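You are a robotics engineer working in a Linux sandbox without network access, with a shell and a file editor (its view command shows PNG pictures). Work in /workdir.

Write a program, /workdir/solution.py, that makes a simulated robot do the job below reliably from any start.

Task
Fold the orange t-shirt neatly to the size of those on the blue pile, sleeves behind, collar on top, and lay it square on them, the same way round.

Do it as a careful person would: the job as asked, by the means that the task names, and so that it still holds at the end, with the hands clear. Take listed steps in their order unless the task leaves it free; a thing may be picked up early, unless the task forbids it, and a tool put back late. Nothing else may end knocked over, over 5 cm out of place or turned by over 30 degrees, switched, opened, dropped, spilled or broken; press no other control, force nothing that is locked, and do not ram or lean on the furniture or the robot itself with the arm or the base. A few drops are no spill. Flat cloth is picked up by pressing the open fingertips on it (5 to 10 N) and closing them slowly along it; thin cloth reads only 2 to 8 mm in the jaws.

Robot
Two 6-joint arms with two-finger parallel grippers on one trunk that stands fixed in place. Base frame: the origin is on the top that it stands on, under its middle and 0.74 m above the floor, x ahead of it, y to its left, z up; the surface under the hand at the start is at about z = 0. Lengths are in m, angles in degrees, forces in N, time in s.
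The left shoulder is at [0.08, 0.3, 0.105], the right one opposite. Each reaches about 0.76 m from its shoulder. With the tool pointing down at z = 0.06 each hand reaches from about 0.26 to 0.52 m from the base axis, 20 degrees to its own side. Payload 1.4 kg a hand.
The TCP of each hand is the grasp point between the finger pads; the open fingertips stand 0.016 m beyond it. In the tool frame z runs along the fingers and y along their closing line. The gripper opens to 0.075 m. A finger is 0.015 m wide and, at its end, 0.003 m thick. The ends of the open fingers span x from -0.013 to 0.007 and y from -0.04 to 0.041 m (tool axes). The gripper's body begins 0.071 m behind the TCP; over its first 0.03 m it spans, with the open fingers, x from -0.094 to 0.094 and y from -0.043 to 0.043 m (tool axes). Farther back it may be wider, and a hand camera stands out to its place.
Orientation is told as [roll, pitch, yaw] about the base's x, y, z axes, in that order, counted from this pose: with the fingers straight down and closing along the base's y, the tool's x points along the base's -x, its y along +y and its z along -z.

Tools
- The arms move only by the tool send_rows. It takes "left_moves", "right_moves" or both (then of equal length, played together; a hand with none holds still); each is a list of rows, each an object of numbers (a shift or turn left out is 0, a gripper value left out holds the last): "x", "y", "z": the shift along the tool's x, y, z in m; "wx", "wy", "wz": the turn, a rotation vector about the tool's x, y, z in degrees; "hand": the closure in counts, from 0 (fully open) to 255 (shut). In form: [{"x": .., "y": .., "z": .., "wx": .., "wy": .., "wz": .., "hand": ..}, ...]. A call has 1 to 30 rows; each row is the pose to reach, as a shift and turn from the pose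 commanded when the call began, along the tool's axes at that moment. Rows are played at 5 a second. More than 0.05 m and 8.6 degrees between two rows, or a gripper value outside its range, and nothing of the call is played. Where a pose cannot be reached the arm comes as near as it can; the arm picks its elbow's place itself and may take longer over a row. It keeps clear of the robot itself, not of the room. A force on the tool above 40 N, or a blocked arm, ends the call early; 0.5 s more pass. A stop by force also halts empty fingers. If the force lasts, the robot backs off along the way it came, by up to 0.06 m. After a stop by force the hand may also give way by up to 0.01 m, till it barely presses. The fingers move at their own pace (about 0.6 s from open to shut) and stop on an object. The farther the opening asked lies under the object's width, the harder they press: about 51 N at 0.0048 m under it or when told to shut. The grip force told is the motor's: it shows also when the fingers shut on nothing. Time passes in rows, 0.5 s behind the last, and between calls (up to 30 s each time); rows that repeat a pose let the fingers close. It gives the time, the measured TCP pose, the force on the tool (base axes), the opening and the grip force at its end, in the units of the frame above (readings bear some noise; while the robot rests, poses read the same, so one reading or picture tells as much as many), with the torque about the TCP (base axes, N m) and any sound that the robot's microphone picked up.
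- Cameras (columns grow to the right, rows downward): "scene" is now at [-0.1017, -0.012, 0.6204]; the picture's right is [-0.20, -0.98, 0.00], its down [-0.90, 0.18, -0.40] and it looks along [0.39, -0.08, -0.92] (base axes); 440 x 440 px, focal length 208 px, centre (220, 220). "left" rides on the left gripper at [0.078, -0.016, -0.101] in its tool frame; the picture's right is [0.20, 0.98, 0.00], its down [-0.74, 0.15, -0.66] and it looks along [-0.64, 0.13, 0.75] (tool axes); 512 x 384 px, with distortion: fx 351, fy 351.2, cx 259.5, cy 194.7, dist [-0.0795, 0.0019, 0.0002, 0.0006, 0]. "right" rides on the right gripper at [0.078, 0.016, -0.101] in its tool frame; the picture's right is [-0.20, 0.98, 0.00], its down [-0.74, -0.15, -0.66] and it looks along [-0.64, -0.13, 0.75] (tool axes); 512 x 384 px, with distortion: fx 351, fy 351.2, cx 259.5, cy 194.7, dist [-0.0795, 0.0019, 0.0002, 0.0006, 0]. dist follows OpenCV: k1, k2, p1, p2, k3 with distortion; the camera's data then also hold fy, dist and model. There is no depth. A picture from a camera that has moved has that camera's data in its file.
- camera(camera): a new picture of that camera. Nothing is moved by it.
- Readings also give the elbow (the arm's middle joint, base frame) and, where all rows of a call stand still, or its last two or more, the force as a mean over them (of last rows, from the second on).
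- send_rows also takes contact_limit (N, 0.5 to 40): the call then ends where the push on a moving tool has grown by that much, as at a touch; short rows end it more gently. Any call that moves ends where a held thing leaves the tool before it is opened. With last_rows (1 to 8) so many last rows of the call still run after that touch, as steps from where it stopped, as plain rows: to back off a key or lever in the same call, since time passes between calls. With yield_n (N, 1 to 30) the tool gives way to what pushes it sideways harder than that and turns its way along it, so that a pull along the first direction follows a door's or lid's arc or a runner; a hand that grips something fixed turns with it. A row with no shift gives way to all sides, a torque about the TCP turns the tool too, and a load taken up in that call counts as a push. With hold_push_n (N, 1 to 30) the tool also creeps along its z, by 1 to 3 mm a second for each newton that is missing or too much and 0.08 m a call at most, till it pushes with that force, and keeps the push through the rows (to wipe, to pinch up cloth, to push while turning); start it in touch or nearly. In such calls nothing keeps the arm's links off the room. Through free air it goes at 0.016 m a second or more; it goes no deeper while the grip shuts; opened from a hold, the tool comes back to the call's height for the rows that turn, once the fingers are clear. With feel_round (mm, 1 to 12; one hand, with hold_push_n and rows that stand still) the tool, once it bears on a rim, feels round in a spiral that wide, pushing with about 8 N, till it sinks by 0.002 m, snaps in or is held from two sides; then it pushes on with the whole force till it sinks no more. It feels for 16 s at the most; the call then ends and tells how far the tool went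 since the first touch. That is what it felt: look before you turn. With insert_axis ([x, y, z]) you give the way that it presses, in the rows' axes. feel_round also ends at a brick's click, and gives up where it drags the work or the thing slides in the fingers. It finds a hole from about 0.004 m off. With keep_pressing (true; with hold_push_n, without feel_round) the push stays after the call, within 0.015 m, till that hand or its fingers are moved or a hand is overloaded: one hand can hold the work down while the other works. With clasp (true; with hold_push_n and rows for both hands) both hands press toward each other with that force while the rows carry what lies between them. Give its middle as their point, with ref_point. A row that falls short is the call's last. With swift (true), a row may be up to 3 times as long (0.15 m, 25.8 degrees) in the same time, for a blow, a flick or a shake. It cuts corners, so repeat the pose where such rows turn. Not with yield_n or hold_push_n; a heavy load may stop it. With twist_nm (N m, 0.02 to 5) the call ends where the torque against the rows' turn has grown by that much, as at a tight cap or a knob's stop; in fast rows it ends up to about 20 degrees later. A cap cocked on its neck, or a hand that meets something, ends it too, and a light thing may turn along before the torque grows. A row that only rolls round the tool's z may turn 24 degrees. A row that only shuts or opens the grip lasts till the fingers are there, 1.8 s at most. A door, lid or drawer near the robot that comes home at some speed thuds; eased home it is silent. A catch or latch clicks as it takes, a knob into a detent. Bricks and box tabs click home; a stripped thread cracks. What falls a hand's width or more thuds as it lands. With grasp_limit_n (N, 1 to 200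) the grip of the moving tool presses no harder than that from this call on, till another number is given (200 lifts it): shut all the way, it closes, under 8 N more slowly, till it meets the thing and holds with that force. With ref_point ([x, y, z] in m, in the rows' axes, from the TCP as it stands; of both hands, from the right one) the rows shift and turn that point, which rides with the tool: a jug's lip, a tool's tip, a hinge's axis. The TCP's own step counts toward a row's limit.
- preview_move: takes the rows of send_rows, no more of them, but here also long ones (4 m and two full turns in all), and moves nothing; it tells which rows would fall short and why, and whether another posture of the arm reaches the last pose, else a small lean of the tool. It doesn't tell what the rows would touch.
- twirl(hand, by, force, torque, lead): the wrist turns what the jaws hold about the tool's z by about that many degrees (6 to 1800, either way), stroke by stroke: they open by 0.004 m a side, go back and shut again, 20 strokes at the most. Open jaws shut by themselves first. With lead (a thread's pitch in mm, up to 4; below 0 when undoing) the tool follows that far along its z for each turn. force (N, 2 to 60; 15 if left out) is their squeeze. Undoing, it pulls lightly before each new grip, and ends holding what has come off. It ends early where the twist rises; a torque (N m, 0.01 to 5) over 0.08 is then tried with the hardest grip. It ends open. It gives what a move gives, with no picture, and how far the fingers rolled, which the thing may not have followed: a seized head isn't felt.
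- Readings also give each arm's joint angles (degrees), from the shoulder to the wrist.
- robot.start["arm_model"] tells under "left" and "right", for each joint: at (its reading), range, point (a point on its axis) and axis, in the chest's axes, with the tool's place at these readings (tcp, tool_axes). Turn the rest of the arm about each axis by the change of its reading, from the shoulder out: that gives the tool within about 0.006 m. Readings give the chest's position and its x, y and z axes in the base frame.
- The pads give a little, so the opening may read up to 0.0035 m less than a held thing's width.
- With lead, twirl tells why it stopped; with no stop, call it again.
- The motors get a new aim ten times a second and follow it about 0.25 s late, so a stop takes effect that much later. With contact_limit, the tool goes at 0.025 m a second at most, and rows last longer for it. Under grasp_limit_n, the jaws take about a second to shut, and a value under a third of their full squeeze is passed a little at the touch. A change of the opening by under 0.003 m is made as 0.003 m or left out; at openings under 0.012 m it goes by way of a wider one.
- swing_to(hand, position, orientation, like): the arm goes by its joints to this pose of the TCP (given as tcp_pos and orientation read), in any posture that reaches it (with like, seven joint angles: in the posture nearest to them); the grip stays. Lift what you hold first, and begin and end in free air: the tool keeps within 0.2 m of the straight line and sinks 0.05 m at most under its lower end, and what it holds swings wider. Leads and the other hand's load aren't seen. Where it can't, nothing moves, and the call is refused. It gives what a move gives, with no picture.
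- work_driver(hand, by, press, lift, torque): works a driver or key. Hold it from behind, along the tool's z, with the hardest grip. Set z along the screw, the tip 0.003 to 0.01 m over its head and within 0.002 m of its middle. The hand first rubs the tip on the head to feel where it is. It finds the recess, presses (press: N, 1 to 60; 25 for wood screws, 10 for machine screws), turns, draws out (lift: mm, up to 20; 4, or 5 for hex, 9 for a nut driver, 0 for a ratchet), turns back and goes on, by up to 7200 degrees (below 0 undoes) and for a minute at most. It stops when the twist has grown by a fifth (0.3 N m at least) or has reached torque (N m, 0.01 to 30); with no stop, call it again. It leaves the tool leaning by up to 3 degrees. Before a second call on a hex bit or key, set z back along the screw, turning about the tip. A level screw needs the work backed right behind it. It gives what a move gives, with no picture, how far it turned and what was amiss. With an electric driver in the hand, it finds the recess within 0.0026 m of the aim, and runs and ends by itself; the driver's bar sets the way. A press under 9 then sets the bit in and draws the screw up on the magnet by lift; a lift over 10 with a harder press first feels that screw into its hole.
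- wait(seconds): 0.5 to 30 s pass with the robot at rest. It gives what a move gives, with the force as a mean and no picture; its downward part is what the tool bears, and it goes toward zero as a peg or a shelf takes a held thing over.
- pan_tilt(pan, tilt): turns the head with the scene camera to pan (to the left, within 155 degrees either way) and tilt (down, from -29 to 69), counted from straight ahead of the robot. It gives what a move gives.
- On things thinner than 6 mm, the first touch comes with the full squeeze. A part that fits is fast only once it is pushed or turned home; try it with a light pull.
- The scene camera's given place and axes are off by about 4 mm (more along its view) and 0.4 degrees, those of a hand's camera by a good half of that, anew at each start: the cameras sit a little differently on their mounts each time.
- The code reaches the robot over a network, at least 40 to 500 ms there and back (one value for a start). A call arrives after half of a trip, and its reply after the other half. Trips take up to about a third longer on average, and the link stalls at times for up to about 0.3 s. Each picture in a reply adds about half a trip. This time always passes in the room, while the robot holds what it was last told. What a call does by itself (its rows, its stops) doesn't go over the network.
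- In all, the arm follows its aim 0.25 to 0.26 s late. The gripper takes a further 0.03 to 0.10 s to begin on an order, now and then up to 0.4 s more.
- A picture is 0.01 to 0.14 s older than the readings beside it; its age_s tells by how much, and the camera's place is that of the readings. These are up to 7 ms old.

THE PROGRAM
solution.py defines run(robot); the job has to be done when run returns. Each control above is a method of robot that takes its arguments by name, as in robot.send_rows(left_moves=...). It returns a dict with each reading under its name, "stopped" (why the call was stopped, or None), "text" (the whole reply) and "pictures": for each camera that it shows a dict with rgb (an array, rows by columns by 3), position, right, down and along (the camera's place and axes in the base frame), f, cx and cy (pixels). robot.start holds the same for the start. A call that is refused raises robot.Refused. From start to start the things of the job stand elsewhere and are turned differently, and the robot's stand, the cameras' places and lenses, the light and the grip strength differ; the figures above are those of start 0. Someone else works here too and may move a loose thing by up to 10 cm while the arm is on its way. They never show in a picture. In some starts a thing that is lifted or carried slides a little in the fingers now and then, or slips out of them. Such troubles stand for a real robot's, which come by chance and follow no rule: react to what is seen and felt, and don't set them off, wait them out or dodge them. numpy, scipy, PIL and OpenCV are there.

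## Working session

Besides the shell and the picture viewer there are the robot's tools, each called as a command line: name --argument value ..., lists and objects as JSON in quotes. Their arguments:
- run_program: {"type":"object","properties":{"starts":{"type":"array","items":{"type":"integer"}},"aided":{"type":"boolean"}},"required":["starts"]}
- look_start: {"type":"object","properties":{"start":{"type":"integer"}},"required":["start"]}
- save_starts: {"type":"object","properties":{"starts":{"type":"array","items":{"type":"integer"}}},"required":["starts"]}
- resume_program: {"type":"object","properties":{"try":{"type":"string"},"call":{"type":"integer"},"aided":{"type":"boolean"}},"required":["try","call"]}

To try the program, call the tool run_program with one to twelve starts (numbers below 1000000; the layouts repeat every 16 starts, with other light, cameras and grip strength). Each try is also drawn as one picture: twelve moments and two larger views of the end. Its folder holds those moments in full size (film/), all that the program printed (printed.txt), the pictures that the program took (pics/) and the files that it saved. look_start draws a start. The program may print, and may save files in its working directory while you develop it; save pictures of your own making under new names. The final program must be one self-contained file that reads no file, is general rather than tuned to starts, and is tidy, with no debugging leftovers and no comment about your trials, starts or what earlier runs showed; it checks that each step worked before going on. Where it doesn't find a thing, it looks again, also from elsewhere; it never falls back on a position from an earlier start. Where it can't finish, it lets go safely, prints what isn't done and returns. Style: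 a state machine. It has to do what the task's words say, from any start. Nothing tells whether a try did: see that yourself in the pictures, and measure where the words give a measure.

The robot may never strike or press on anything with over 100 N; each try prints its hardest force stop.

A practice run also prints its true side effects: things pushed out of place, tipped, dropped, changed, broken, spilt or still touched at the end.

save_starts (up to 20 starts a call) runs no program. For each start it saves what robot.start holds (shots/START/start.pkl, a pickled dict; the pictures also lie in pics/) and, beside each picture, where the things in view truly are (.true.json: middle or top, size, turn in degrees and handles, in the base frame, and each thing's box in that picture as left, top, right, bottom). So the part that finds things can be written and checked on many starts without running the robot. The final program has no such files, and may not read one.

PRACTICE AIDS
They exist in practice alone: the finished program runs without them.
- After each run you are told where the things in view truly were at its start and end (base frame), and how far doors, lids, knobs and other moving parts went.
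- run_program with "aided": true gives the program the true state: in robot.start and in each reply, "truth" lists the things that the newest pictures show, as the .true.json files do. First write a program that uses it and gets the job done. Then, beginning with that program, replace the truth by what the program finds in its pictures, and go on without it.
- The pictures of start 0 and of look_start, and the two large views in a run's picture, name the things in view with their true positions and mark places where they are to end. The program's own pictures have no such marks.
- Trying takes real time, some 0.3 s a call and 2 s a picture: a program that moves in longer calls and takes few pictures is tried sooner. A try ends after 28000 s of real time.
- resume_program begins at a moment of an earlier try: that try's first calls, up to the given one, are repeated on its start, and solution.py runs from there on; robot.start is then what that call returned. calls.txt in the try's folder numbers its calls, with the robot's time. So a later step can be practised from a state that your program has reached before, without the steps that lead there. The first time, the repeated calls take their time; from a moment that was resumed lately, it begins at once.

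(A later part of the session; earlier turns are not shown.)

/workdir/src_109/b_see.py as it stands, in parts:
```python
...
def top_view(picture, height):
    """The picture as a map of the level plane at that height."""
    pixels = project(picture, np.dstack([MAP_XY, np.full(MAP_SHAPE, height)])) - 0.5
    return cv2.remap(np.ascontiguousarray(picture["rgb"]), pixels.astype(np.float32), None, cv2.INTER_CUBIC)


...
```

```bash
cd /workdir; cat src/b_see.py src/c_things.py
```

```text
# ---------------------------------------------------------------- seeing

CELL = 0.002                                # the top view's grid
MAP_X, MAP_Y = 0.8, 0.6                     # its far and left borders
MAP_SHAPE = (420, 600)
FINGER_HULL = np.array([[x, y, z] for z, xs, ys in ((0.0, (-0.004, 0.004), (-0.001, 0.004)),
                                                    (-0.075, (-0.02, 0.02), (-0.001, 0.026)))
                        for x in xs for y in ys])


def to_cell(xy):
    """Column and row of the top view."""
    xy = np.asarray(xy, float)
    return np.stack([MAP_Y - xy[..., 1], MAP_X - xy[..., 0]], -1) / CELL


def from_cell(cell):
    cell = np.asarray(cell, float)
    return np.stack([MAP_X - cell[..., 1] * CELL, MAP_Y - cell[..., 0] * CELL], -1)


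MAP_XY = from_cell(np.stack(np.meshgrid(np.arange(MAP_SHAPE[1]), np.arange(MAP_SHAPE[0])), -1))


def project(picture, points):
    ray = points - picture["position"]
    depth = np.maximum(ray @ picture["along"], 1e-3)
    x, y = ray @ picture["right"] / depth, ray @ picture["down"] / depth
    if "dist" in picture:
        r2 = np.minimum(x * x + y * y, 2.0)
        bulge = 1 + picture["dist"][0] * r2 + picture["dist"][1] * r2 * r2
        x, y = x * bulge, y * bulge
    return np.stack([picture["cx"] + picture["f"] * x, picture["cy"] + picture.get("fy", picture["f"]) * y], -1)


def top_view(picture, height):
    """The picture as a map of the level plane at that height."""
    pixels = project(picture, np.dstack([MAP_XY, np.full(MAP_SHAPE, height)])) - 0.5
    return cv2.remap(np.ascontiguousarray(picture["rgb"]), pixels.astype(np.float32), None, cv2.INTER_CUBIC)


def disc(radius):
    return cv2.getStructuringElement(cv2.MORPH_ELLIPSE, (2 * radius + 1, 2 * radius + 1))


def largest_patch(mask):
    count, labels, stats, _ = cv2.connectedComponentsWithStats(mask.astype(np.uint8))
    if count < 2:
        return np.zeros(mask.shape, bool)
    return labels == 1 + stats[1:, cv2.CC_STAT_AREA].argmax()


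def is_orange(view):
    r, g, b = np.moveaxis(view.astype(np.float32), -1, 0)
    return (r - b > 0.42 * r) & (r - g > 0.27 * r) & (r > 35)


def is_blue(view):
    r, g, b = np.moveaxis(view.astype(np.float32), -1, 0)
    return (b - r > 0.4 * b) & (b > 50)


def orange_patch(view):
    closed = cv2.morphologyEx(is_orange(view).astype(np.uint8), cv2.MORPH_CLOSE, disc(2))
    return ndimage.binary_fill_holes(largest_patch(closed))


def blue_patch(view):
    opened = cv2.morphologyEx(is_blue(view).astype(np.uint8), cv2.MORPH_OPEN, disc(2))
    return ndimage.binary_fill_holes(largest_patch(opened))


def finger_pixels(picture, tip, frame, opening):
    """Where the hand's own fingers cover its picture."""
    covered = np.zeros(picture["rgb"].shape[:2], np.uint8)
    for sign in (-1, 1):
        corners = FINGER_HULL * [1, sign, 1] + [0, sign * opening / 2, 0]
        outline = cv2.convexHull(project(picture, tip + corners @ frame.T).astype(np.int32))
        cv2.fillConvexPoly(covered, outline, 1)
    return cv2.dilate(covered, disc(5)) > 0


def arm_pixels(picture, hands):
    """Where the arms, whose links are pale, cover the scene camera's picture."""
    covered = np.zeros(picture["rgb"].shape[:2], np.uint8)
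    for side in SIDES:
        wrist, elbow = arm_balls(side, *hands.measured(side))[10:12]
        for ball in np.vstack([np.linspace(at(ARM_BASE[side], SHOULDER[1]), elbow, 15), np.linspace(elbow, wrist, 15)]):
            radius = 0.05 * picture["f"] / ((ball - picture["position"]) @ picture["along"])
            cv2.circle(covered, project(picture, ball).astype(int).tolist(), int(radius), 255, -1)
    return covered


def seen_shift(picture, hidden, patch, levels, spot):
    """How far from its place in the patch a hand's camera sees the outline round this spot, and how well it fits."""
    signs = np.where(is_orange(picture["rgb"]), 1.0, -1.0) * ~hidden
    seen = np.min([top_view({**picture, "rgb": signs.astype(np.float32)}, level) for level in levels], 0)
    seen *= np.exp(-((MAP_XY - spot) ** 2).sum(-1) / (2 * 0.04 ** 2))
    search, reach = 16, 45
    centre = tuple(np.round(to_cell(spot)).astype(float))
    window = cv2.getRectSubPix(seen, (2 * reach + 1,) * 2, centre)
    outline = cv2.getRectSubPix(np.where(patch, 1, -1).astype(np.float32), (2 * (reach + search) + 1,) * 2, centre)
    cells = np.stack(np.meshgrid(*[np.arange(-search, search + 1)] * 2), -1)
    score = cv2.matchTemplate(outline, window, cv2.TM_CCORR) - 0.35 * (cells ** 2).sum(-1)
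    return CELL * cells.reshape(-1, 2)[score.argmax()][::-1], score.max() / (np.abs(window).sum() + 1e-6)


def sample(grid, xy):
    cell = np.round(to_cell(xy)).astype(int)
    return grid[cell[..., 1].clip(0, MAP_SHAPE[0] - 1), cell[..., 0].clip(0, MAP_SHAPE[1] - 1)]


def is_dark(view):
    """Dark as the grippers are, and the floor."""
    near = (np.abs(MAP_XY - [0.27, 0]) < [0.17, 0.35]).all(-1)
    return view.max(-1) < 0.5 * np.percentile(view[near, 1], 70)


def matched(body, spots, signs, evidence, reach, turn, reluctance):
    """The body, shifted and turned so that its spots (in its own axes) agree best with a map of evidence."""
    evidence, best = cv2.GaussianBlur(evidence.astype(np.float32), (0, 0), 1.5), np.zeros(3)
    for scale, steps in ((1, 21), (0.2, 15)):
        shifts, turns = np.linspace(-1, 1, steps) * reach * scale, np.linspace(-1, 1, 9) * turn * scale
        changes = best + np.stack(np.meshgrid(shifts, shifts, turns), -1).reshape(-1, 3)
        axes = direction(heading(body.axis) + changes[:, 2:])
        places = body.centre + changes[:, None, :2] + spots[:, :1] * axes + spots[:, 1:] * left_of(axes)
        scores = (sample(evidence, places) * signs).mean(-1) - reluctance * np.linalg.norm(changes * [1, 1, 0.08], axis=1)
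        best = changes[scores.argmax()]
    return body.moved(body.centre + best[:2], direction(heading(body.axis) + best[2]))


def signed_distance(mask):
    """Distance to the mask's border in m, positive inside."""
    inside = cv2.distanceTransform(mask.astype(np.uint8), cv2.DIST_L2, 5)
    outside = cv2.distanceTransform((~mask).astype(np.uint8), cv2.DIST_L2, 5)
    return (inside - outside + np.where(mask, -0.5, 0.5)) * CELL


# ---------------------------------------------------------------- the things on the table

# Half the outline of a t-shirt lying flat: u to the wearer's left, v from the neck's tips toward the hem.
HALF_SHIRT = np.array([[0.0, 0.012], [0.035, 0.009], [0.055, 0.0], [0.075, 0.015], [0.135, 0.041], [0.19, 0.07],
                       [0.25, 0.108], [0.196, 0.18], [0.16, 0.168], [0.16, 0.425]])
SHIRT_OUTLINE = np.vstack([HALF_SHIRT, HALF_SHIRT[:0:-1] * [-1, 1]])
SHIRT_LENGTH, SHIRT_MIDDLE, CHEST = 0.425, np.array([0.0, 0.2]), np.array([0.0, 0.14])
COLLAR_RADIUS = 0.047
CLOTH_TOP = 0.006
PACKET_LEVELS = np.array([0.008, 0.022])    # the folded shirt's edges lie between these heights; the collar at the lower one
NECK_TIPS = 0.008                           # they stand out of the rectangle that fits the rest
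HELD_SHORTER = 0.012                        # the closed end springs out by this much when it is let go
CARRIED_WIDER = 0.015                       # and the flaps give by about this much on the way
PILE_SIZE = np.array([0.229, 0.189])
PILE_RIM = np.array([0.037, 0.024])         # the neck and the rounded edges make up this much of that size


def points_along(polygon, gap):
    ring = np.vstack([polygon, polygon[:1]])
    way = np.r_[0, np.cumsum(np.linalg.norm(np.diff(ring, axis=0), axis=1))]
    return resampled(ring, way, np.arange(0, way[-1], gap))


def filled(polygon):
    return cv2.fillPoly(np.zeros(MAP_SHAPE, np.uint8), [np.round(8 * to_cell(polygon)).astype(np.int32)], 1, shift=3) > 0


def outline_of(patch):
    contours = cv2.findContours(patch.astype(np.uint8), cv2.RETR_EXTERNAL, cv2.CHAIN_APPROX_NONE)[0]
    return from_cell(max(contours, key=len)[:, 0])


SHIRT_RIM = points_along(SHIRT_OUTLINE, 0.008)


def measure_table(table, picture):
    """Finds how far the robot's own top goes, and whether floor shows beside it, so that no wall stands there."""
    view = cv2.blur(top_view(picture, 0.0), (3, 3))
    bare = ~cv2.dilate((is_orange(view) | is_blue(view)).astype(np.uint8), disc(5)).astype(bool)
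    x, y = MAP_XY[:, 0, 0], MAP_XY[0, :, 1]
    middle = np.abs(y) < 0.25
    colour = np.log(view + 1.0)
    colour -= np.median(colour[bare & middle & ((x > 0.12) & (x < 0.4))[:, None]], axis=0)
    bright = colour[..., 1] > -0.6
    alike = bright & (np.abs(colour[..., 0] - colour[..., 2]) < 0.075)
    ahead = (alike | ~bare)[:, middle].mean(1) > 0.3
    table.far = x[~ahead & (x > 0.3)].min(initial=0.7)
    rows = (x > 0.15) & (x < table.far)
    aside = (alike | ~bare)[rows].mean(0) > 0.4
    for side, sign in SIGN.items():
        table.edge[side] = np.abs(y[~aside & (sign * y > 0.25)]).min(initial=0.5)
        floor = ~bright[x > 0.17][:, np.abs(sign * y - table.edge[side] - 0.05) < 0.03].any(1)
        table.room[side] = table.edge[side] + (0.11 if floor.mean() > 0.12 else -0.01)


def enclosing_oblong(points, toward):
    """The tightest rectangle round most of the points, its axis the nearest to toward."""
    axes = direction(heading(np.asarray(toward)) + np.radians(np.arange(-45, 45, 0.5)))
    spans = [np.percentile(points @ way.T, [1.5, 98.5], axis=0) for way in (axes, left_of(axes))]
    best = ndimage.gaussian_filter1d(np.ptp(spans[0], axis=0) * np.ptp(spans[1], axis=0), 3, mode="wrap").argmin()
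    (along, across), axis = (span[:, best] for span in spans), axes[best]
    return Oblong(along.mean() * axis + across.mean() * left_of(axis), axis, np.ptp(along) / 0.97, np.ptp(across) / 0.97)


def find_pile(picture, top):
    """The blue pile, its axis pointing to the collar; None where it isn't seen."""
    view = top_view(picture, top)
    footprint = blue_patch(view) & blue_patch(top_view(picture, top / 3))
    if footprint.sum() * CELL ** 2 < 0.02:
        return None
    pile = enclosing_oblong(MAP_XY[footprint][::3], [1, 0])
    if pile.width > pile.length:
        pile = Oblong(pile.centre, left_of(pile.axis), pile.width, pile.length)
    shade = np.log(view[..., 2] + 1.0)
    seams = np.maximum(cv2.GaussianBlur(shade, (0, 0), 3) - cv2.GaussianBlur(shade, (0, 0), 1), 0) ** 2
    along, across = np.moveaxis(pile.own(MAP_XY), -1, 0)
    inner = (signed_distance(footprint) > 0.016) & (np.abs(across) < 0.055)
    marks = [seams[inner & (np.abs(sign * along - 0.27 * pile.length) < 0.025)].mean() for sign in (1, -1)]
    axis = pile.axis * np.sign(marks[0] - marks[1])
    return Oblong(pile.centre + 0.004 * axis, axis, *PILE_SIZE)


def track_pile(picture, pile, top):
    """The pile where the blue that shows now puts it; cloth or a hand may hide any part of it."""
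    view = top_view(picture, top)
    blue = is_blue(view) & is_blue(top_view(picture, top / 3))
    bare = ~(is_blue(view) | is_orange(view) | is_dark(view))
    spots = np.stack(np.meshgrid(*[np.linspace(-0.475, 0.475, 20)] * 2), -1).reshape(-1, 2)
    spots = spots * (PILE_SIZE - PILE_RIM) - [0.004, 0]
    return matched(pile, spots, 1, blue - 0.5 * bare, 0.12, np.radians(32), 1.5)


def corners_of(patch):
    """The patch's protruding corners: where each is, the way into the cloth, and how sharp it is (0 to 1)."""
    outline, weights = outline_of(patch), disc(18) / disc(18).sum()
    cover = cv2.filter2D(patch.astype(np.float32), -1, weights)
    centres = cv2.filter2D(MAP_XY * patch[..., None], -1, weights)
    share = ndimage.gaussian_filter1d(sample(cover, outline), 2, mode="wrap")
    tips = (share == ndimage.minimum_filter1d(share, 41, mode="wrap")) & (share < 0.47)
    return [(tip, unit(sample(centres, tip) / sample(cover, tip) - tip), np.clip((0.47 - part) / 0.2, 0, 1))
            for tip, part in zip(outline[tips], share[tips])]


def print_shows(view, patch, where=True):
    """Whether the pale print on the shirt's chest is to be seen."""
    red, blue = view[..., 0] + 1.0, view[..., 2]
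    whole = cv2.morphologyEx(patch.astype(np.uint8), cv2.MORPH_CLOSE, disc(6)) > 0
    pale = (1 - blue / red < 0.6 * np.median((1 - blue / red)[patch])) & (red > 0.9 * np.median(red[patch]))
    return (pale & where & (signed_distance(whole) > 0.005)).sum() * CELL ** 2 > 0.0002


class Shirt:
    """The flat shirt's outline laid over the cloth in a top view, so that as much of their borders agree as can."""

    def __init__(self, view, table, expected=None, face_up=None):
        self.patch, self.table = orange_patch(view), table
        self.depth = signed_distance(self.patch)
        fits = [self._refined(*guess) for guess in self._guesses(expected)]
        self.score, self.neck, self.down = max(fits, key=lambda fit: fit[0])
        self.across = left_of(self.down)
        self.score /= max(0.87, 1 - self.overhangs(SHIRT_RIM).mean())
        chest = (np.abs(self.own(MAP_XY) - CHEST) < 0.075).all(-1) & (table.inside(MAP_XY) > 0.01)
        self.face_up = print_shows(view, self.patch, chest) if face_up is None else face_up
        self.across *= 1 if self.face_up else -1

    def point(self, uv):
        return self.neck + np.asarray(uv) @ [self.across, self.down]

    def own(self, xy):
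        return (xy - self.neck) @ np.c_[self.across, self.down]

    def shows(self, uv, radius, within=0.011):
        """The share of the outline round this point that is seen as the cloth's border, or can't be seen."""
        near = SHIRT_RIM[np.linalg.norm(SHIRT_RIM - uv, axis=1) < radius]
        return ((np.abs(sample(self.depth, self.point(near))) < within) | self.overhangs(near)).mean()

    def overhangs(self, uv):
        return (self.table.inside(self.point(uv)) < 0) & (sample(self.depth, self.point(uv)) < -0.008)

    def _guesses(self, expected):
        coarse, half = 3 * CELL, 52
        cloth = cv2.resize(self.patch.astype(np.float32), None, fx=1 / 3, fy=1 / 3, interpolation=cv2.INTER_AREA)
        cloth = np.pad(cloth, half)
        offsets = -coarse * np.stack(np.meshgrid(*[np.arange(-half, half + 1)] * 2, indexing="ij"), -1)
        found = []
        angles = np.radians(np.arange(0, 360, 4)) if expected is None else heading(expected) + np.radians(np.arange(-15, 16, 3))
        for down in direction(angles):
            weights = shirt_weights(offsets @ np.c_[left_of(down), down] + SHIRT_MIDDLE)
            _, score, _, cell = cv2.minMaxLoc(cv2.matchTemplate(cloth, weights.astype(np.float32), cv2.TM_CCORR))
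            found.append((score, from_cell(3 * np.array(cell) + 1) - SHIRT_MIDDLE[1] * down, heading(down)))
        scores = np.array([guess[0] for guess in found])
        peaks = np.flatnonzero(scores == ndimage.maximum_filter1d(scores, 7, mode="wrap"))
        return [found[k][1:] for k in peaks[np.argsort(-scores[peaks])[:3]]]

    def _refined(self, neck, angle):
        cloth = MAP_XY[::2, ::2][self.patch[::2, ::2]]

        def misfit(change):
            down = direction(angle + 5 * change[2])
            return -shirt_weights((cloth - neck - change[:2]) @ np.c_[left_of(down), down]).sum() * (2 * CELL) ** 2

        best = optimize.minimize(misfit, np.zeros(3), method="Nelder-Mead", options={
            "initial_simplex": 0.005 * np.vstack([np.zeros(3), np.eye(3)]), "xatol": 3e-4, "fatol": 1e-3})
        return -best.fun, neck + best.x[:2], direction(angle + 5 * best.x[2])


def weights_by_depth(depth, blur=0.009):
    """Cloth counts just inside the outline and against outside it: summed up, the metres of border that agree."""
    return depth / blur ** 2 * np.exp(-0.5 * (depth / blur) ** 2) - 40 * np.clip(-depth / 0.02 - 0.5, 0, 1)


SHIRT_WEIGHTS = weights_by_depth(signed_distance(filled(SHIRT_OUTLINE + [0.4, -0.2])))


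def shirt_weights(uv):
    cells = to_cell(uv + [0.4, -0.2])
    return ndimage.map_coordinates(SHIRT_WEIGHTS, [cells[..., 1], cells[..., 0]], order=1, mode="nearest")


def orange_between(picture, levels):
    """What shows as the shirt at all of these heights, without its blur into the dark."""
    views = [top_view(picture, level) for level in levels]
    patch = np.logical_and.reduce([orange_patch(view) for view in views])
    red = np.min([view[..., 0] for view in views], 0)
    return ndimage.binary_fill_holes(largest_patch(patch & (red > 0.5 * red[patch].sum() / (patch.sum() + 1))))


class Folded(Oblong):
    """The folded shirt as the scene camera sees it, its axis the nearest to toward."""

    def __init__(self, picture, levels, toward):
        self.patch = orange_between(picture, levels)
        if self.patch.sum() * CELL ** 2 < 0.005:
            raise Trouble("the shirt is not to be seen")
        box = enclosing_oblong(MAP_XY[self.patch][::3], toward)
        super().__init__(box.centre, box.axis, box.length, box.width)
        self.fill = self.patch.sum() * CELL ** 2 / (self.length * self.width)
        self.overhang = self.distance(outline_of(self.patch)).max()

    def neat(self, lengths, widths):
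        return (lengths[0] < self.length < lengths[1] and widths[0] < self.width < widths[1]
                and self.fill > 0.92 and self.overhang < 0.018)


def edge_levels(packet):
    """Maps of the least and the greatest height of the packet's edges."""
    thick = np.clip((packet.own(MAP_XY)[..., 0] + packet.length / 2 - 0.025) / 0.025, 0, 1)
    return PACKET_LEVELS[0] + thick * (PACKET_LEVELS - PACKET_LEVELS[0])[:, None, None]


def find_packet(picture, floor, toward):
    """The shirt after its last fold; the axis points to the closed end."""
    packet = Folded(picture, floor + edge_levels(Folded(picture, floor + PACKET_LEVELS, toward)), toward)
    packet.centre, packet.length = packet.point(-NECK_TIPS / 2, 0), packet.length + NECK_TIPS
    return packet


def collar_aside(view, packet):
    """How far the collar's seam lies beside the packet's middle line."""
    shade = np.log(view[..., 0] + 1.0)
    seams = (cv2.GaussianBlur(shade, (0, 0), 3) - cv2.GaussianBlur(shade, (0, 0), 1)).clip(-0.03, 0.05)
    seams *= signed_distance(orange_patch(view)) > 0.005
    arc = COLLAR_RADIUS * direction(np.radians(np.arange(-70, 71, 5)))
    collar = matched(packet.moved(packet.point(0.02 - packet.length / 2, 0), packet.axis), arc, 1, seams, 0.04, 0.2, 0.3)
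    return abs(packet.own(collar.centre)[1])


def seen_on_pile(picture, hidden, goal, top):
    """Where the packet lies that should be at this goal; None where the arms hide too much of it."""
    levels = top + edge_levels(goal)
    view, arms = top_view(picture, levels.mean(0)), top_view({**picture, "rgb": hidden}, levels.mean(0))
    covered = (is_dark(view) | (arms > 0)) & (view[..., 0] > 0.6 * view[..., 2])
    evidence = np.where(np.logical_and(*(is_orange(top_view(picture, level)) for level in levels)), 1, covered - 1)
    if (evidence[goal.distance(MAP_XY) < 0] > 0).mean() < 0.25:
        return None
    body = Oblong(((NECK_TIPS - HELD_SHORTER) / 2, 0), (1, 0), goal.length - NECK_TIPS - HELD_SHORTER, goal.width + CARRIED_WIDER)
    spots = np.stack(np.meshgrid(*[np.arange(-0.14, 0.141, 0.005)] * 2), -1).reshape(-1, 2)
    spots = spots[np.abs(body.distance(spots)) < 0.02]
    return matched(goal, spots, -np.clip(body.distance(spots) / 0.005, -1, 1), evidence, 0.045, 0.3, 3)
```

```bash
cd /workdir; cat src/d_moves.py; cat dev/mk.sh dev/cap.py dev/t_table.py dev/t_l8.py dev/t_carry.py
```

```text
# ---------------------------------------------------------------- handling cloth

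PRESS_Z = -0.004                            # aimed at this far under the top, the fingertips press with 5 to 10 N
PRESS_LAG = (0.003, 0.022)                  # and stay above their aim by this much, and this share of their reach
HEAP_TOP = 0.025
ALL_LAYERS = 0.0033                         # the jaws read at least this on the whole packet
ROLL_LIMIT = np.radians(105)
HANG_CLEAR, SWING_OUT = 0.055, 0.02         # hanging cloth clears the table by this; it is swung out beyond its place
CROSS_TRAVEL = 0.34                         # from the shoulders' foremost point to their last; it sets the packet's length
# The way still to go, the height, and the share of the roll that the wrists have made.
CROSS_ARC = ((CROSS_TRAVEL, 0.13, 0), (0.21, 0.175, 0), (0.105, 0.15, 0.2), (0.03, 0.08, 1), (0, 0.032, 1))
CROSS_TAUT = 0.003                          # each hand keeps this far outward, so that the neck doesn't sag
CROSS_ROLL = np.radians(75)                 # rolled inward, the fingers let the collar turn over with the rest


def azimuth(side, xy):
    return heading(np.asarray(xy)[..., :2] - ARM_BASE[side])


def wrist_pose(side, tip, pitch, roll=0.0):
    return tip, wrist_frame(side, tip, np.array([pitch, 0.0, roll]))


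PARKED = {side: wrist_pose(side, np.array([0.4, 0.31 * SIGN[side], 0.34]), np.radians(-22)) for side in SIDES}


def park(hands, sides=SIDES):
    """Takes the hands up and out of the scene camera's way."""
    sides = [side for side in sides if side in hands.adrift or np.linalg.norm(hands.tip(side) - PARKED[side][0]) > 0.002]
    up = {side: [(at(hands.tip(side)[:2], max(hands.tip(side)[2], 0.15)), None, FULL_OPENING)] for side in sides}
    away = {side: up[side] + [(*PARKED[side], None)] for side in sides}
    with contextlib.suppress(Stopped):
        if not hands.adrift & set(sides) and sides and hands.can_follow(away):
            hands.follow(away, step=0.12, swift=True)
        elif sides and hands.can_follow(up):
            hands.follow(up)
    for side in sorted(sides, key=lambda side: -SIGN[side] * hands.tip(side)[1]):
        if side in hands.adrift or np.linalg.norm(hands.measured(side)[0] - PARKED[side][0]) > 0.025:
            hands.swing(side, *PARKED[side])


class Grip:
    """A pinch at a spot. At a border one finger stays on the spot and the other sweeps in from outside."""

    def __init__(self, spot, inward, opening=0.048, slack=90, border=True, floor=0.0, thick=False, flips=(-90, 90)):
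        self.spot, self.inward, self.opening, self.slack, self.border = spot, unit(inward), opening, slack, border
        self.frame, self.floor, self.thick, self.flips = None, floor, thick, flips

    def tip(self, frame, opening, z):
        closing = frame[..., 1]
        return at(self.spot, self.floor + z) - closing * (closing[..., :2] @ self.inward)[..., None] * self.border * opening / 2

    def pose(self, opening, z):
        return self.tip(self.frame, opening, z), self.frame, opening

    def make_room(self, table):
        """Moves inward where the outer finger would stand off the table or at the pile; on the pile, well inside its top."""
        pile = table.pile
        if self.floor >= table.pile_top:
            self.opening, self.border, within = 0.04, False, np.array([pile.length, pile.width]) / 2 - [0.055, 0.045]
            self.spot = pile.point(*np.clip(pile.own(self.spot), -within, within))
        outer = self.spot - self.opening * self.inward
        crowded = min(0.026 - pile.distance(outer), 0.015)
        self.spot = self.spot + self.inward * self.border * np.clip(max(0.012 - table.inside(outer), crowded), 0, 0.04)

    def choices(self, table, side, goal, turn):
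        """The frames that can make it, with their costs; later the hand is to come to each goal, turned by its turn."""
        twist, flip, tilt = (np.radians(values.ravel()) for values in np.meshgrid(
            np.linspace(-self.slack, self.slack, 2 * int(np.ceil(self.slack / 15)) + 1), self.flips, np.arange(-50, 51, 5)))
        lean = turned(-at(left_of(self.inward), 0), np.radians(9 if self.thick else 4) * self.border)
        frames = lean @ tool_frame(heading(self.inward) + twist + flip, tilt)
        tips = self.tip(frames, self.opening, 0.0)
        usable = table.usable(side, tips, frames) & table.usable(side, tips + [0, 0, 0.04], frames)
        fingers = balls_on_hand(tips, frames, np.array([[0, sign * (self.opening / 2 + out), -up] for sign in (-1, 1)
                                                        for out, up in ((0, 0), (0.01, table.pile_top))]))
        usable &= (table.pile.distance(fingers[..., :2]).min(-1) > 0.014) | (self.floor >= table.pile_top)
        usable &= table.inside(fingers[:, ::2, :2]).min(-1) > 0.003
        roll = solve_arm(side, tips, frames)[0][:, 5]
        later_rolls = roll[:, None] - turn + azimuth(side, goal) - azimuth(side, self.spot)
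        excess = np.maximum(0, np.abs(later_rolls).max(-1) - ROLL_LIMIT)
        costs = 2 * tilt ** 2 + 0.3 * np.abs(tilt) + 0.6 * np.abs(twist) + 0.02 * roll ** 4 + 0.4 * excess + 0.5 * excess ** 2
        costs += 50 * np.maximum(0, 0.035 - room_to_body(side, arm_balls(side, tips, frames)))
        best = [k for k in costs.argsort() if usable[k]][:120]
        if not best:
            raise Trouble(f"the {side} hand cannot pinch at {self.spot.round(3)}")
        return frames[best], costs[best]


def choose_frames(hands, grips, goals, turns=(0.0, 0.0)):
    """Gives each grip the frame that suits it, the two arms clear of each other; returns the cost of them."""
    turns = dict(zip(SIDES, np.broadcast_to(turns, 2)))
    for grip in grips.values():
        grip.make_room(hands.table)
    options = {side: grips[side].choices(hands.table, side, goals[side], turns[side]) if side in grips
               else (hands.aim[side][1][None], np.zeros(1)) for side in SIDES}
    balls = {side: arm_balls(side, grips[side].tip(frames, 0, 0.01) if side in grips
                             else hands.tip(side)[None], frames) for side, (frames, _) in options.items()}
    room = room_between(balls["left"][:, None], balls["right"])
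    costs = options["left"][1][:, None] + options["right"][1] + 60 * np.maximum(0, 0.03 - room)
    best = np.unravel_index(costs.argmin(), costs.shape)
    if room[best] < 2 * ARM_ROOM:
        raise Trouble("the hands would be in each other's way")
    for side, k in zip(SIDES, best):
        if side in grips:
            grips[side].frame = options[side][0][k]
    return costs[best]


def pinch(hands, grips, patch, levels=(CLOTH_TOP,)):
    """Each hand looks at its spot, presses its open fingertips on it and closes them; an empty one tries again."""
    approach = {side: [grip.pose(grip.opening, z) for z in (0.12, 0.07)] for side, grip in grips.items()}
    if not hands.can_follow(approach):
        park(hands)
    hands.follow(approach, step=0.12, swift=True)
    waiting = dict(grips)
    for attempt in range(3):
        hands.follow({side: [grip.pose(grip.opening, 0.032)] for side, grip in waiting.items()})
        if attempt > 0:
            shift_grips(hands, waiting, [grip.spot + 0.009 * grip.inward * (grip.border and not grip.thick) for grip in waiting.values()])
        elif patch is not None:
            shift_grips(hands, grips, [sighted(hands, side, grip.spot, patch, grip.floor + np.array(levels)) for side, grip in grips.items()])
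        press = touch(hands, waiting, PRESS_Z - 0.002 * attempt)
        for side, grip in waiting.items():
            wanted = np.polyval(PRESS_LAG[::-1], np.linalg.norm(grip.spot - ARM_BASE[side])) * (1 + 0.2 * attempt)
            press[side] -= np.clip(wanted + hands.lag(side)[2], -0.012, 0.008 if patch is not None else 0.0)
        steps = int(max(grip.opening for grip in waiting.values()) / 0.0095) + 1
        hands.follow({side: [grip.pose(opening, press[side]) for opening in np.linspace(grip.opening, 0, steps + 1)[1:]]
                      + [grip.pose(0, z) for z in (press[side] + 0.0015, press[side] + 0.003, max(press[side], 0) + 0.006, 0.022)]
                      for side, grip in waiting.items()})
        hands.robot.note("held", {s: hands.width(s) for s in waiting})  # DBG
        waiting = {side: grip for side, grip in grips.items()
                   if not hands.holds(side) or grip.thick and attempt < 2 and hands.width(side) < ALL_LAYERS}
        if not waiting:
            return
    raise Trouble("the fingers keep closing on nothing")


def shift_grips(hands, grips, spots):
    """Moves the grips to these spots, or as far toward them as the arms have room for."""
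    planned = np.array([grip.spot for grip in grips.values()])
    for share in (1, 0.6, 0.3, 0):
        for grip, spot in zip(grips.values(), planned + share * (spots - planned)):
            grip.spot = spot
        if hands.can_follow({side: [grip.pose(grip.opening, 0.015), grip.pose(grip.opening, 2 * PRESS_Z), grip.pose(0, 2 * PRESS_Z)]
                             for side, grip in grips.items()}):
            if share < 1: hands.robot.note("SHIFT SHARE", share)  # DBG
            return


def touch(hands, grips, depth):
    """Sets the open fingertips down, less deep where that was too hard; returns the height aimed at for each hand."""
    try:
        hands.follow({side: [grip.pose(grip.opening, z) for z in (0.03, 0.015, 0.005, depth, depth)] for side, grip in grips.items()})
    except Stopped:
        depth += 0.006
        hands.follow({side: [grip.pose(grip.opening, z) for z in (0.03, 0.02, 0.012, 0.006, depth, depth)] for side, grip in grips.items()})
    hands.robot.note("touch", {s: (hands.lag(s).round(4).tolist(), hands.reading[s + "_ft_force"][2]) for s in grips})  # DBG
    return dict.fromkeys(grips, depth)


def sighted(hands, side, spot, patch, levels):
    """Where this hand has to be sent to come to the spot, as its own camera sees it."""
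    picture = hands.picture(side)
    hidden = finger_pixels(picture, *hands.measured(side), hands.width(side))
    shift, fit = seen_shift(picture, hidden, patch, levels, spot)
    hands.robot.note("shift", side, shift, "fit %.2f" % fit, "lag", hands.lag(side).round(4), "tilt %.0f" % np.degrees(np.arccos(-hands.aim[side][1][2, 2])))  # DBG
    if fit < 0.3:
        raise Trouble("the shirt is no longer where it was seen")
    return spot + shift + 0.5 * hands.lag(side)[:2]


def let_go(hands, sides, gap=0.028):
    paths = {}
    for side in sides:
        tip, fingers = hands.tip(side), hands.aim[side][1][:, 2]
        paths[side] = [(tip - back * fingers + [0, 0, up], None, opening) for back, up, opening in (
            (0, 0.002, gap), (0.008, 0.003, gap), (0.03, 0.005, gap), (0.04, 0.035, 0.06))]
    hands.follow(paths)


def fold_over(hands, inward, reach):
    """Carries each pinched edge in an arc over a line that lies reach inward of it."""
    paths = {}
    for side, radius in reach.items():
        spot, frame, radius = hands.tip(side)[:2], hands.aim[side][1], radius - 0.004
        lean = np.radians(30) if radius < 0.08 else 0.0
        paths[side] = [(at(spot + radius * (1 - np.cos(angle)) * inward, 0.012 + 0.8 * radius * np.sin(angle)),
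                        turned(at(left_of(inward), 0), lean * angle / np.pi) @ frame, None)
                       for angle in np.radians(np.arange(30, 181, 30))]
    hands.follow({side: paths.get(side, [(hands.tip(side), None, None)] * 6) for side in SIDES}, step=0.03)


def trial_paths(goals, frames, way):
    """The last of the shoulders' way in the cross fold, for the empty hands."""
    return {side: [(at(goal - back * way, z), frames[side], 0.02) for back, z in ((0.05, 0.13), (0.025, 0.085), (0, 0.04))]
            for side, goal in zip(SIDES, goals)}


def sight_goals(hands, paths, patch):
    """The empty hands try the places that they are to come to later; returns the corrected places."""
    hands.follow({side: path + path[-1:] for side, path in paths.items()}, step=0.12, swift=True)
    seen = np.array([sighted(hands, side, hands.tip(side)[:2], patch, [CLOTH_TOP]) for side in SIDES])
    hands.follow({side: [(hands.tip(side) + [0, 0, 0.045], None, None)] for side in SIDES}, step=0.12, swift=True)
    return seen


def cross_paths(grips, ends, rolls, frames):
    """The shoulders' way in the cross fold: up and forward, which draws the strip along, then back over it."""
    paths = {}
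    for side, (first, goal), (_, other_goal), roll in zip(SIDES, ends, ends[::-1], rolls):
        taut = CROSS_TAUT * unit(goal - other_goal)
        paths[side] = [(at(grips[side].spot, 0.05), None, None)] + [
            (at(goal + taut + back / CROSS_TRAVEL * (first - goal), z),
             frames[side] if frames and share == 1 else grips[side].frame @ turned(UPRIGHT, -share * roll), None)
            for back, z, share in CROSS_ARC]
    return paths


def brushing(grip, end, turn, level):
    """The way of open fingers that go along at one height, turning evenly, and then rise."""
    return [(at(grip.spot + share * (end - grip.spot), level + up), turned(UPRIGHT, share * turn) @ grip.frame, None)
            for share, up in [(0, 0.003)] + [(share, 0) for share in np.linspace(0, 1, 7)] + [(1, 0), (1, 0.02), (1, 0.05)]]


def stroke(hands, side, grip, end, turn, above):
    """Feels for the cloth's top with the open fingers and goes along that far above it; below 0 they press on it."""
    hands.follow({side: [grip.pose(grip.opening, z) for z in (0.12, 0.05)]}, step=0.12, swift=True)
    hands.follow({side: [grip.pose(grip.opening, z) for z in (0.03, 0.015, 0.002, 0.002)]})
    hands.robot.note("stroke lag", hands.lag(side).round(4))  # DBG
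    hands.follow({side: brushing(grip, end, turn, hands.measured(side)[0][2] + above)}, step=0.03)


class Held:
    """Cloth in the hands. A station gives their middle, its height, the slant of their line from y, and the pitch."""

    def __init__(self, hands, sides):
        self.hands, self.sides = hands, sides
        tips = np.array([hands.tip(side)[:2] for side in sides])
        self.middle, self.span = tips.mean(0), np.linalg.norm(tips[0] - tips[-1])
        self.slant = heading(-left_of(tips[0] - tips[-1])) if len(sides) == 2 else 0.0
        self.rolls = {side: wrist_angles(side, *hands.aim[side])[2] - azimuth(side, hands.tip(side)) + self.slant
                      for side in sides}

    def paths(self, stations):
        paths = {side: [] for side in self.sides}
        for middle, z, slant, pitch in stations:
            for side in self.sides:
                tip = at(middle + SIGN[side] * self.span / 2 * left_of(direction(slant)), z)
                roll = np.clip(self.rolls[side] + azimuth(side, tip) - slant, -ROLL_LIMIT, ROLL_LIMIT)
                paths[side].append((*wrist_pose(side, tip, np.radians(pitch), roll), None))
        return paths

    def go(self, stations, step=0.045, swift=False):
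        self.hands.follow(self.paths(stations), step, swift)

    def whole(self):
        return all(self.hands.holds(side) for side in self.sides)

    def measured_span(self):
        return np.linalg.norm(self.hands.measured("left")[0] - self.hands.measured("right")[0])

    def pull_taut(self, station, step):
        """Widens the span till the arms lag behind it."""
        while len(self.sides) == 2 and self.whole() and self.span < 0.55:
            self.hands.robot.note("span %.3f lag %.4f" % (self.span, self.span - self.measured_span()))  # DBG
            if self.span - self.measured_span() > 0.011:
                self.span = self.measured_span() + 0.001
                return
            self.span += step
            self.go([station])

    def hang(self, lay, depth, step):
        """Lifts the cloth free of the table and pulls it taut."""
        middle = np.array([0.4, np.clip(lay.middle[1], -0.08, 0.08)])
        station = (middle, depth + HANG_CLEAR, 0.5 * lay.slant, -25)
        self.go([(self.middle, 0.12, self.slant, -80),
                 ((self.middle + middle) / 2, 0.75 * depth, (self.slant + station[2]) / 2, -45), station], 0.07, swift=True)
        self.pull_taut(station, step)

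    def lay_down(self, lay, depth):
        """Shakes the cloth out, swings its lower end outward and draws it flat toward the robot."""
        top, start = depth + HANG_CLEAR, max(depth - 0.145, 0.2)
        for short in (0, 0.02, 0.04, 0.07, 0.1):
            far = depth + SWING_OUT - short
            strokes = [(start, top - drop, -25) for drop in (0, 0.09, 0, 0.09, 0, 0, 0)]
            strokes += [(out, top, -25) for out in np.linspace(start, far, 4)[1:]]
            strokes += [(min(z + 0.003, far - 0.75 * (top - z)), z, np.interp(z, (0.08, top), (-80, -25)))
                        for z in np.linspace(top, 0.09, round(top / 0.06))[1:]]
            strokes += [(0.055, 0.055, -83), (0.027, 0.03, -87), (0.01, 0.017, -91), (0.0, 0.006, -95)]
            try:
                rows = self.hands.plan(self.paths([(lay.middle + out * direction(lay.slant), z, lay.slant, pitch)
                                                   for out, z, pitch in strokes]), 0.1, swift=True)
            except Trouble as trouble:
                self.hands.robot.note("lay shortened", short, trouble)  # DBG
                self.span -= short / 4
                continue
            self.hands.robot.note("lay", lay.middle.round(3), np.degrees(lay.slant).round(), "depth %.3f" % depth, len(strokes), len(rows[self.sides[0]]))  # DBG
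            return self.hands.play(rows, swift=True)
        raise Trouble("the cloth cannot be laid where there is room for it")
#!/bin/bash
cd /workdir; cat src/*.py dev/dbg.py "$@" > solution.py; python3 -c "import ast;ast.parse(open('solution.py').read())"; date
TIME_CAP=780
exec(open('/workdir/dev/ld.py').read()); import collections
res=collections.defaultdict(list); seen=set()
for d in sorted(glob.glob('/workdir/runs/*_start*')):
    s=int(d.split('start')[1].split('_')[0]); fs=sorted(glob.glob(d+'/cam*.pkl'))
    if s in seen or not fs: continue
    try: p=pickle.load(open(fs[0],'rb'))['pic']
    except Exception: continue
    if p['rgb'].shape[0]!=440 or abs(p['along'][1])>0.03 or abs(p['along'][2]+0.819)>0.03: continue
    seen.add(s); T=Table(); measure_table(T,p); res[s%16].append((s,T.far,T.edge['left'],T.edge['right'],T.room['left']-T.edge['left']>0,T.room['right']-T.edge['right']>0,(top_view(p,0)[150:300,150:450].max(-1)>252).mean()))
for k in sorted(res):
    A=np.array(res[k],float); m=np.median(A,0); bad=(np.abs(A-m)[:,1:6]>[0.02,0.025,0.025,0.5,0.5]).any(1)
    print(k,len(A),m[1:6].round(3),'| odd:',*[a.round(2).tolist() for a in A[bad]],'| saturated',A[A[:,6]>0.1][:,0].astype(int))
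import sys,os; sys.path.insert(0,'/workdir/dev')
from fake import Fake
exec(open('/workdir/dev/t_two.py').read().split('A=np.radians')[0]); exec(open('/workdir/dev/dbg.py').read())
s,T=setup(8); os.makedirs('/tmp/fk_start8_x',exist_ok=True); os.chdir('/tmp/fk_start8_x')
r=Spy(Fake(8)); H=Hands(r,T); park(H)
import traceback as tb
msgs=[]
_T=Trouble.__init__
def _ti(s,*a): _T(s,*a); msgs.append(a[0]+' @'+'>'.join(f.name for f in tb.extract_stack()[-5:-1]))
Trouble.__init__=_ti
for c,a in (((0.215,-0.115),-161),((0.22,-0.11),-162),((0.226,-0.108),-161)):
  T.pile=Oblong(c,direction(np.radians(a)),0.229,0.189)
  for w in (0.19,0.179,0.16):
    p=Oblong((0.28,0.18),direction(np.radians(-26.)),0.215,w); g=p.moved(T.pile.centre,-T.pile.axis); msgs.clear()
    try: C=Carry(H,p,g,0.245,0.19); print(c,w,'ok',[g.flips for g in C.grips.values()],len(msgs))
    except Trouble: print(c,w,*msgs,sep='\n   ')
# carry planning from the usual packet poses in all layouts
import sys,os; sys.path.insert(0,'/workdir/dev')
from fake import Fake
exec(open('/workdir/dev/t_two.py').read().split('A=np.radians')[0]); exec(open('/workdir/dev/dbg.py').read())
def one(k):
    s,T=setup(k); d=f'/tmp/fk_start{k}_c'; os.makedirs(d,exist_ok=True); os.chdir(d)
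    r=Spy(Fake(k)); H=Hands(r,T); park(H); f=f'/tmp/planner{k}.pkl'
    if os.path.exists(f) and not os.environ.get('NEW'): P=pickle.load(open(f,'rb')); P.hands=H
    else: P=Planner(H); P.hands=None; pickle.dump(P,open(f,'wb')); P.hands=H
    mid,neck=P.fold_lay.place(as_held(P.fold_hold,np.array([[0,SHIRT_LENGTH/2],[0,0]]))[0]); strip=Oblong(mid,neck-mid,0.42,0.186)
    grips,ends,rolls,frames=choose_crossing(H,P,strip); p=Oblong(ends[:,1].mean(0)+0.0675*strip.axis,strip.axis,0.226,0.186)
    g=p.moved(T.pile.centre,-T.pile.axis); t0=time.process_time()
    im=np.full(MAP_SHAPE+(3,),60,np.uint8); poly(im,[[0,T.edge['left']],[T.far,T.edge['left']],[T.far,-T.edge['right']],[0,-T.edge['right']]],(120,120,120))
    for o in ROBOT_FEET: poly(im,o.corners(),(200,200,200))
    poly(im,T.pile.corners(),(255,100,0)); poly(im,p.corners()[[1,2,3,0]],(0,140,255),False)
    try:
        for n in range(4):
            w=choose_carry(H,P,p,g,n<3)
            if isinstance(w,Carry): break
            stroke(H,w.side,w.grip,w.place.centre,w.turn,-0.008); park(H)
            p=w.place.moved(w.place.centre+np.random.RandomState(k).normal(0,0.008,2),w.place.axis); poly(im,p.corners()[[1,2,3,0]],(0,255,0),False)
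        for a,b in zip(*w._paths(w._way()).values()): poly(im,[a[0],b[0]],(150,150,250),False)
        global sighted; sighted=lambda h,s,spot,*a:spot
        pinch(H,w.grips,None); P_=w._paths(w._way()); rows=H.plan(P_,0.035); w.bring(); w.adjust(g.moved(g.point(-0.015,0.01),g.axis+0.06*left_of(g.axis)),g); let_go(H,SIDES,0.035); park(H)
        B=np.c_[at(g.axis,0),at(left_of(g.axis),0),UPRIGHT]
        r.note('rows',len(rows['left']),*['| %s twist %s tilt %.0f joints %s'%(s[0],(Rotation.from_matrix(rows[s][-1][1]@P_[s][-1][1].T).as_rotvec(degrees=True)@B).round(),np.degrees(np.arccos(-rows[s][-1][1][2,2])),np.degrees(solve_arm(s,*rows[s][-1][:2])[0][3:]).round()) for s in SIDES],'turning',[int(np.degrees(sum(Rotation.from_matrix(a[1].T@b[1]).magnitude() for a,b in zip(rows[s],rows[s][1:])))) for s in SIDES])
    except Trouble as e: r.note('TROUBLE',e)
    L=[' '.join(l.split()[2:]) for l in open('log.txt') if l[0]=='#' and any(w in l for w in('CARRY','TROUBLE','rows')+(('no carry','flips') if os.environ.get('V') else ()))]
    print(k,'cpu %.0f'%(time.process_time()-t0),'\n    '.join(L),flush=True)
    im=cv2.resize(im[40:410,60:540],None,fx=0.72,fy=0.72,interpolation=cv2.INTER_AREA); label(im,str(k)); return im
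if __name__=='__main__':
    import multiprocessing as mp
    with mp.Pool(2) as p: grid(p.map(one,[int(a) for a in sys.argv[1:]] or range(16),1),4)
```

```bash
cd /workdir; python3 dev/t_table.py; cat dev/ed.py; cat dev/ld.py; python3 - <<'E'
exec(open('/workdir/dev/ld.py').read())
d=glob.glob('/workdir/runs/109_start245*')[0]
p=pickle.load(open(sorted(glob.glob(d+'/cam*.pkl'))[0],'rb'))['pic']
cv2.imwrite('/tmp/a.png',np.hstack([cv2.resize(p['rgb'],(420,420)),top_view(p,0)])[...,::-1])
E
```

```text
0 9 [0.7   0.466 0.4   1.    0.   ] | odd: | saturated []
1 8 [0.564 0.5   0.365 1.    1.   ] | odd: [81.0, 0.54, 0.49, 0.36, 1.0, 1.0, 0.02] | saturated []
2 6 [0.628 0.454 0.422 1.    1.   ] | odd: | saturated []
3 6 [0.569 0.5   0.364 1.    1.   ] | odd: | saturated []
4 6 [0.7   0.466 0.399 1.    0.   ] | odd: | saturated []
5 5 [0.558 0.402 0.46  1.    1.   ] | odd: [245.0, 0.41, 0.39, 0.46, 1.0, 1.0, 0.58] | saturated [ 37 245]
6 4 [0.567 0.401 0.463 1.    1.   ] | odd: | saturated []
7 6 [0.573 0.406 0.465 1.    1.   ] | odd: | saturated []
8 10 [0.574 0.5   0.369 1.    1.   ] | odd: [264.0, 0.55, 0.5, 0.37, 1.0, 1.0, 0.0] | saturated []
9 7 [0.52  0.454 0.418 1.    1.   ] | odd: | saturated []
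10 6 [0.519 0.5   0.363 1.    1.   ] | odd: | saturated []
11 10 [0.7   0.363 0.439 1.    0.   ] | odd: | saturated []
12 5 [0.7   0.462 0.404 1.    0.   ] | odd: | saturated []
13 10 [0.467 0.404 0.466 1.    1.   ] | odd: | saturated []
14 4 [0.7   0.465 0.405 1.    0.   ] | odd: | saturated []
15 6 [0.518 0.453 0.416 1.    1.   ] | odd: | saturated []
import glob
def _p(f): return '/workdir/'+f if '.' in f else glob.glob('/workdir/src/'+f+'*.py')[0]
def sub(f,a,b):
    f=_p(f); s=open(f).read(); assert s.count(a)==1,(f,s.count(a),a); open(f,'w').write(s.replace(a,b))
def cut(f,a,b,new):
    """replace from the start of a up to (not including) b"""
    f=_p(f); s=open(f).read(); i=s.index(a); j=s.index(b,i) if b else len(s); open(f,'w').write(s[:i]+new+s[j:])
import pickle,glob,json,sys,time
for f in sorted(glob.glob('/workdir/src/*.py')): exec(compile(open(f).read(),f,'exec'))
def shot(k):
    s=pickle.load(open(f'/workdir/shots/{k}/start.pkl','rb'))
    t=json.load(open(glob.glob(f'/workdir/shots/{k}/**/*scene*.true.json',recursive=True)[0]))
    return s,(t if isinstance(t,list) else t.get('things',t))
def grid(ims,cols,out='/tmp/a.png'):
    ims=list(ims); ims+=[ims[0]*0]*(-len(ims)%cols)
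    cv2.imwrite(out,np.vstack([np.hstack(ims[i:i+cols]) for i in range(0,len(ims),cols)]))
def label(im,t,y=12):
    cv2.putText(im,t,(2,y),0,0.42,(0,0,0),3); cv2.putText(im,t,(2,y),0,0.42,(0,255,255),1)
def poly(im,P,c=(255,255,255),closed=True): cv2.polylines(im,[(to_cell(np.array(P)[:,:2])*8).round().astype(np.int32)],closed,c,1,cv2.LINE_AA,3)
```

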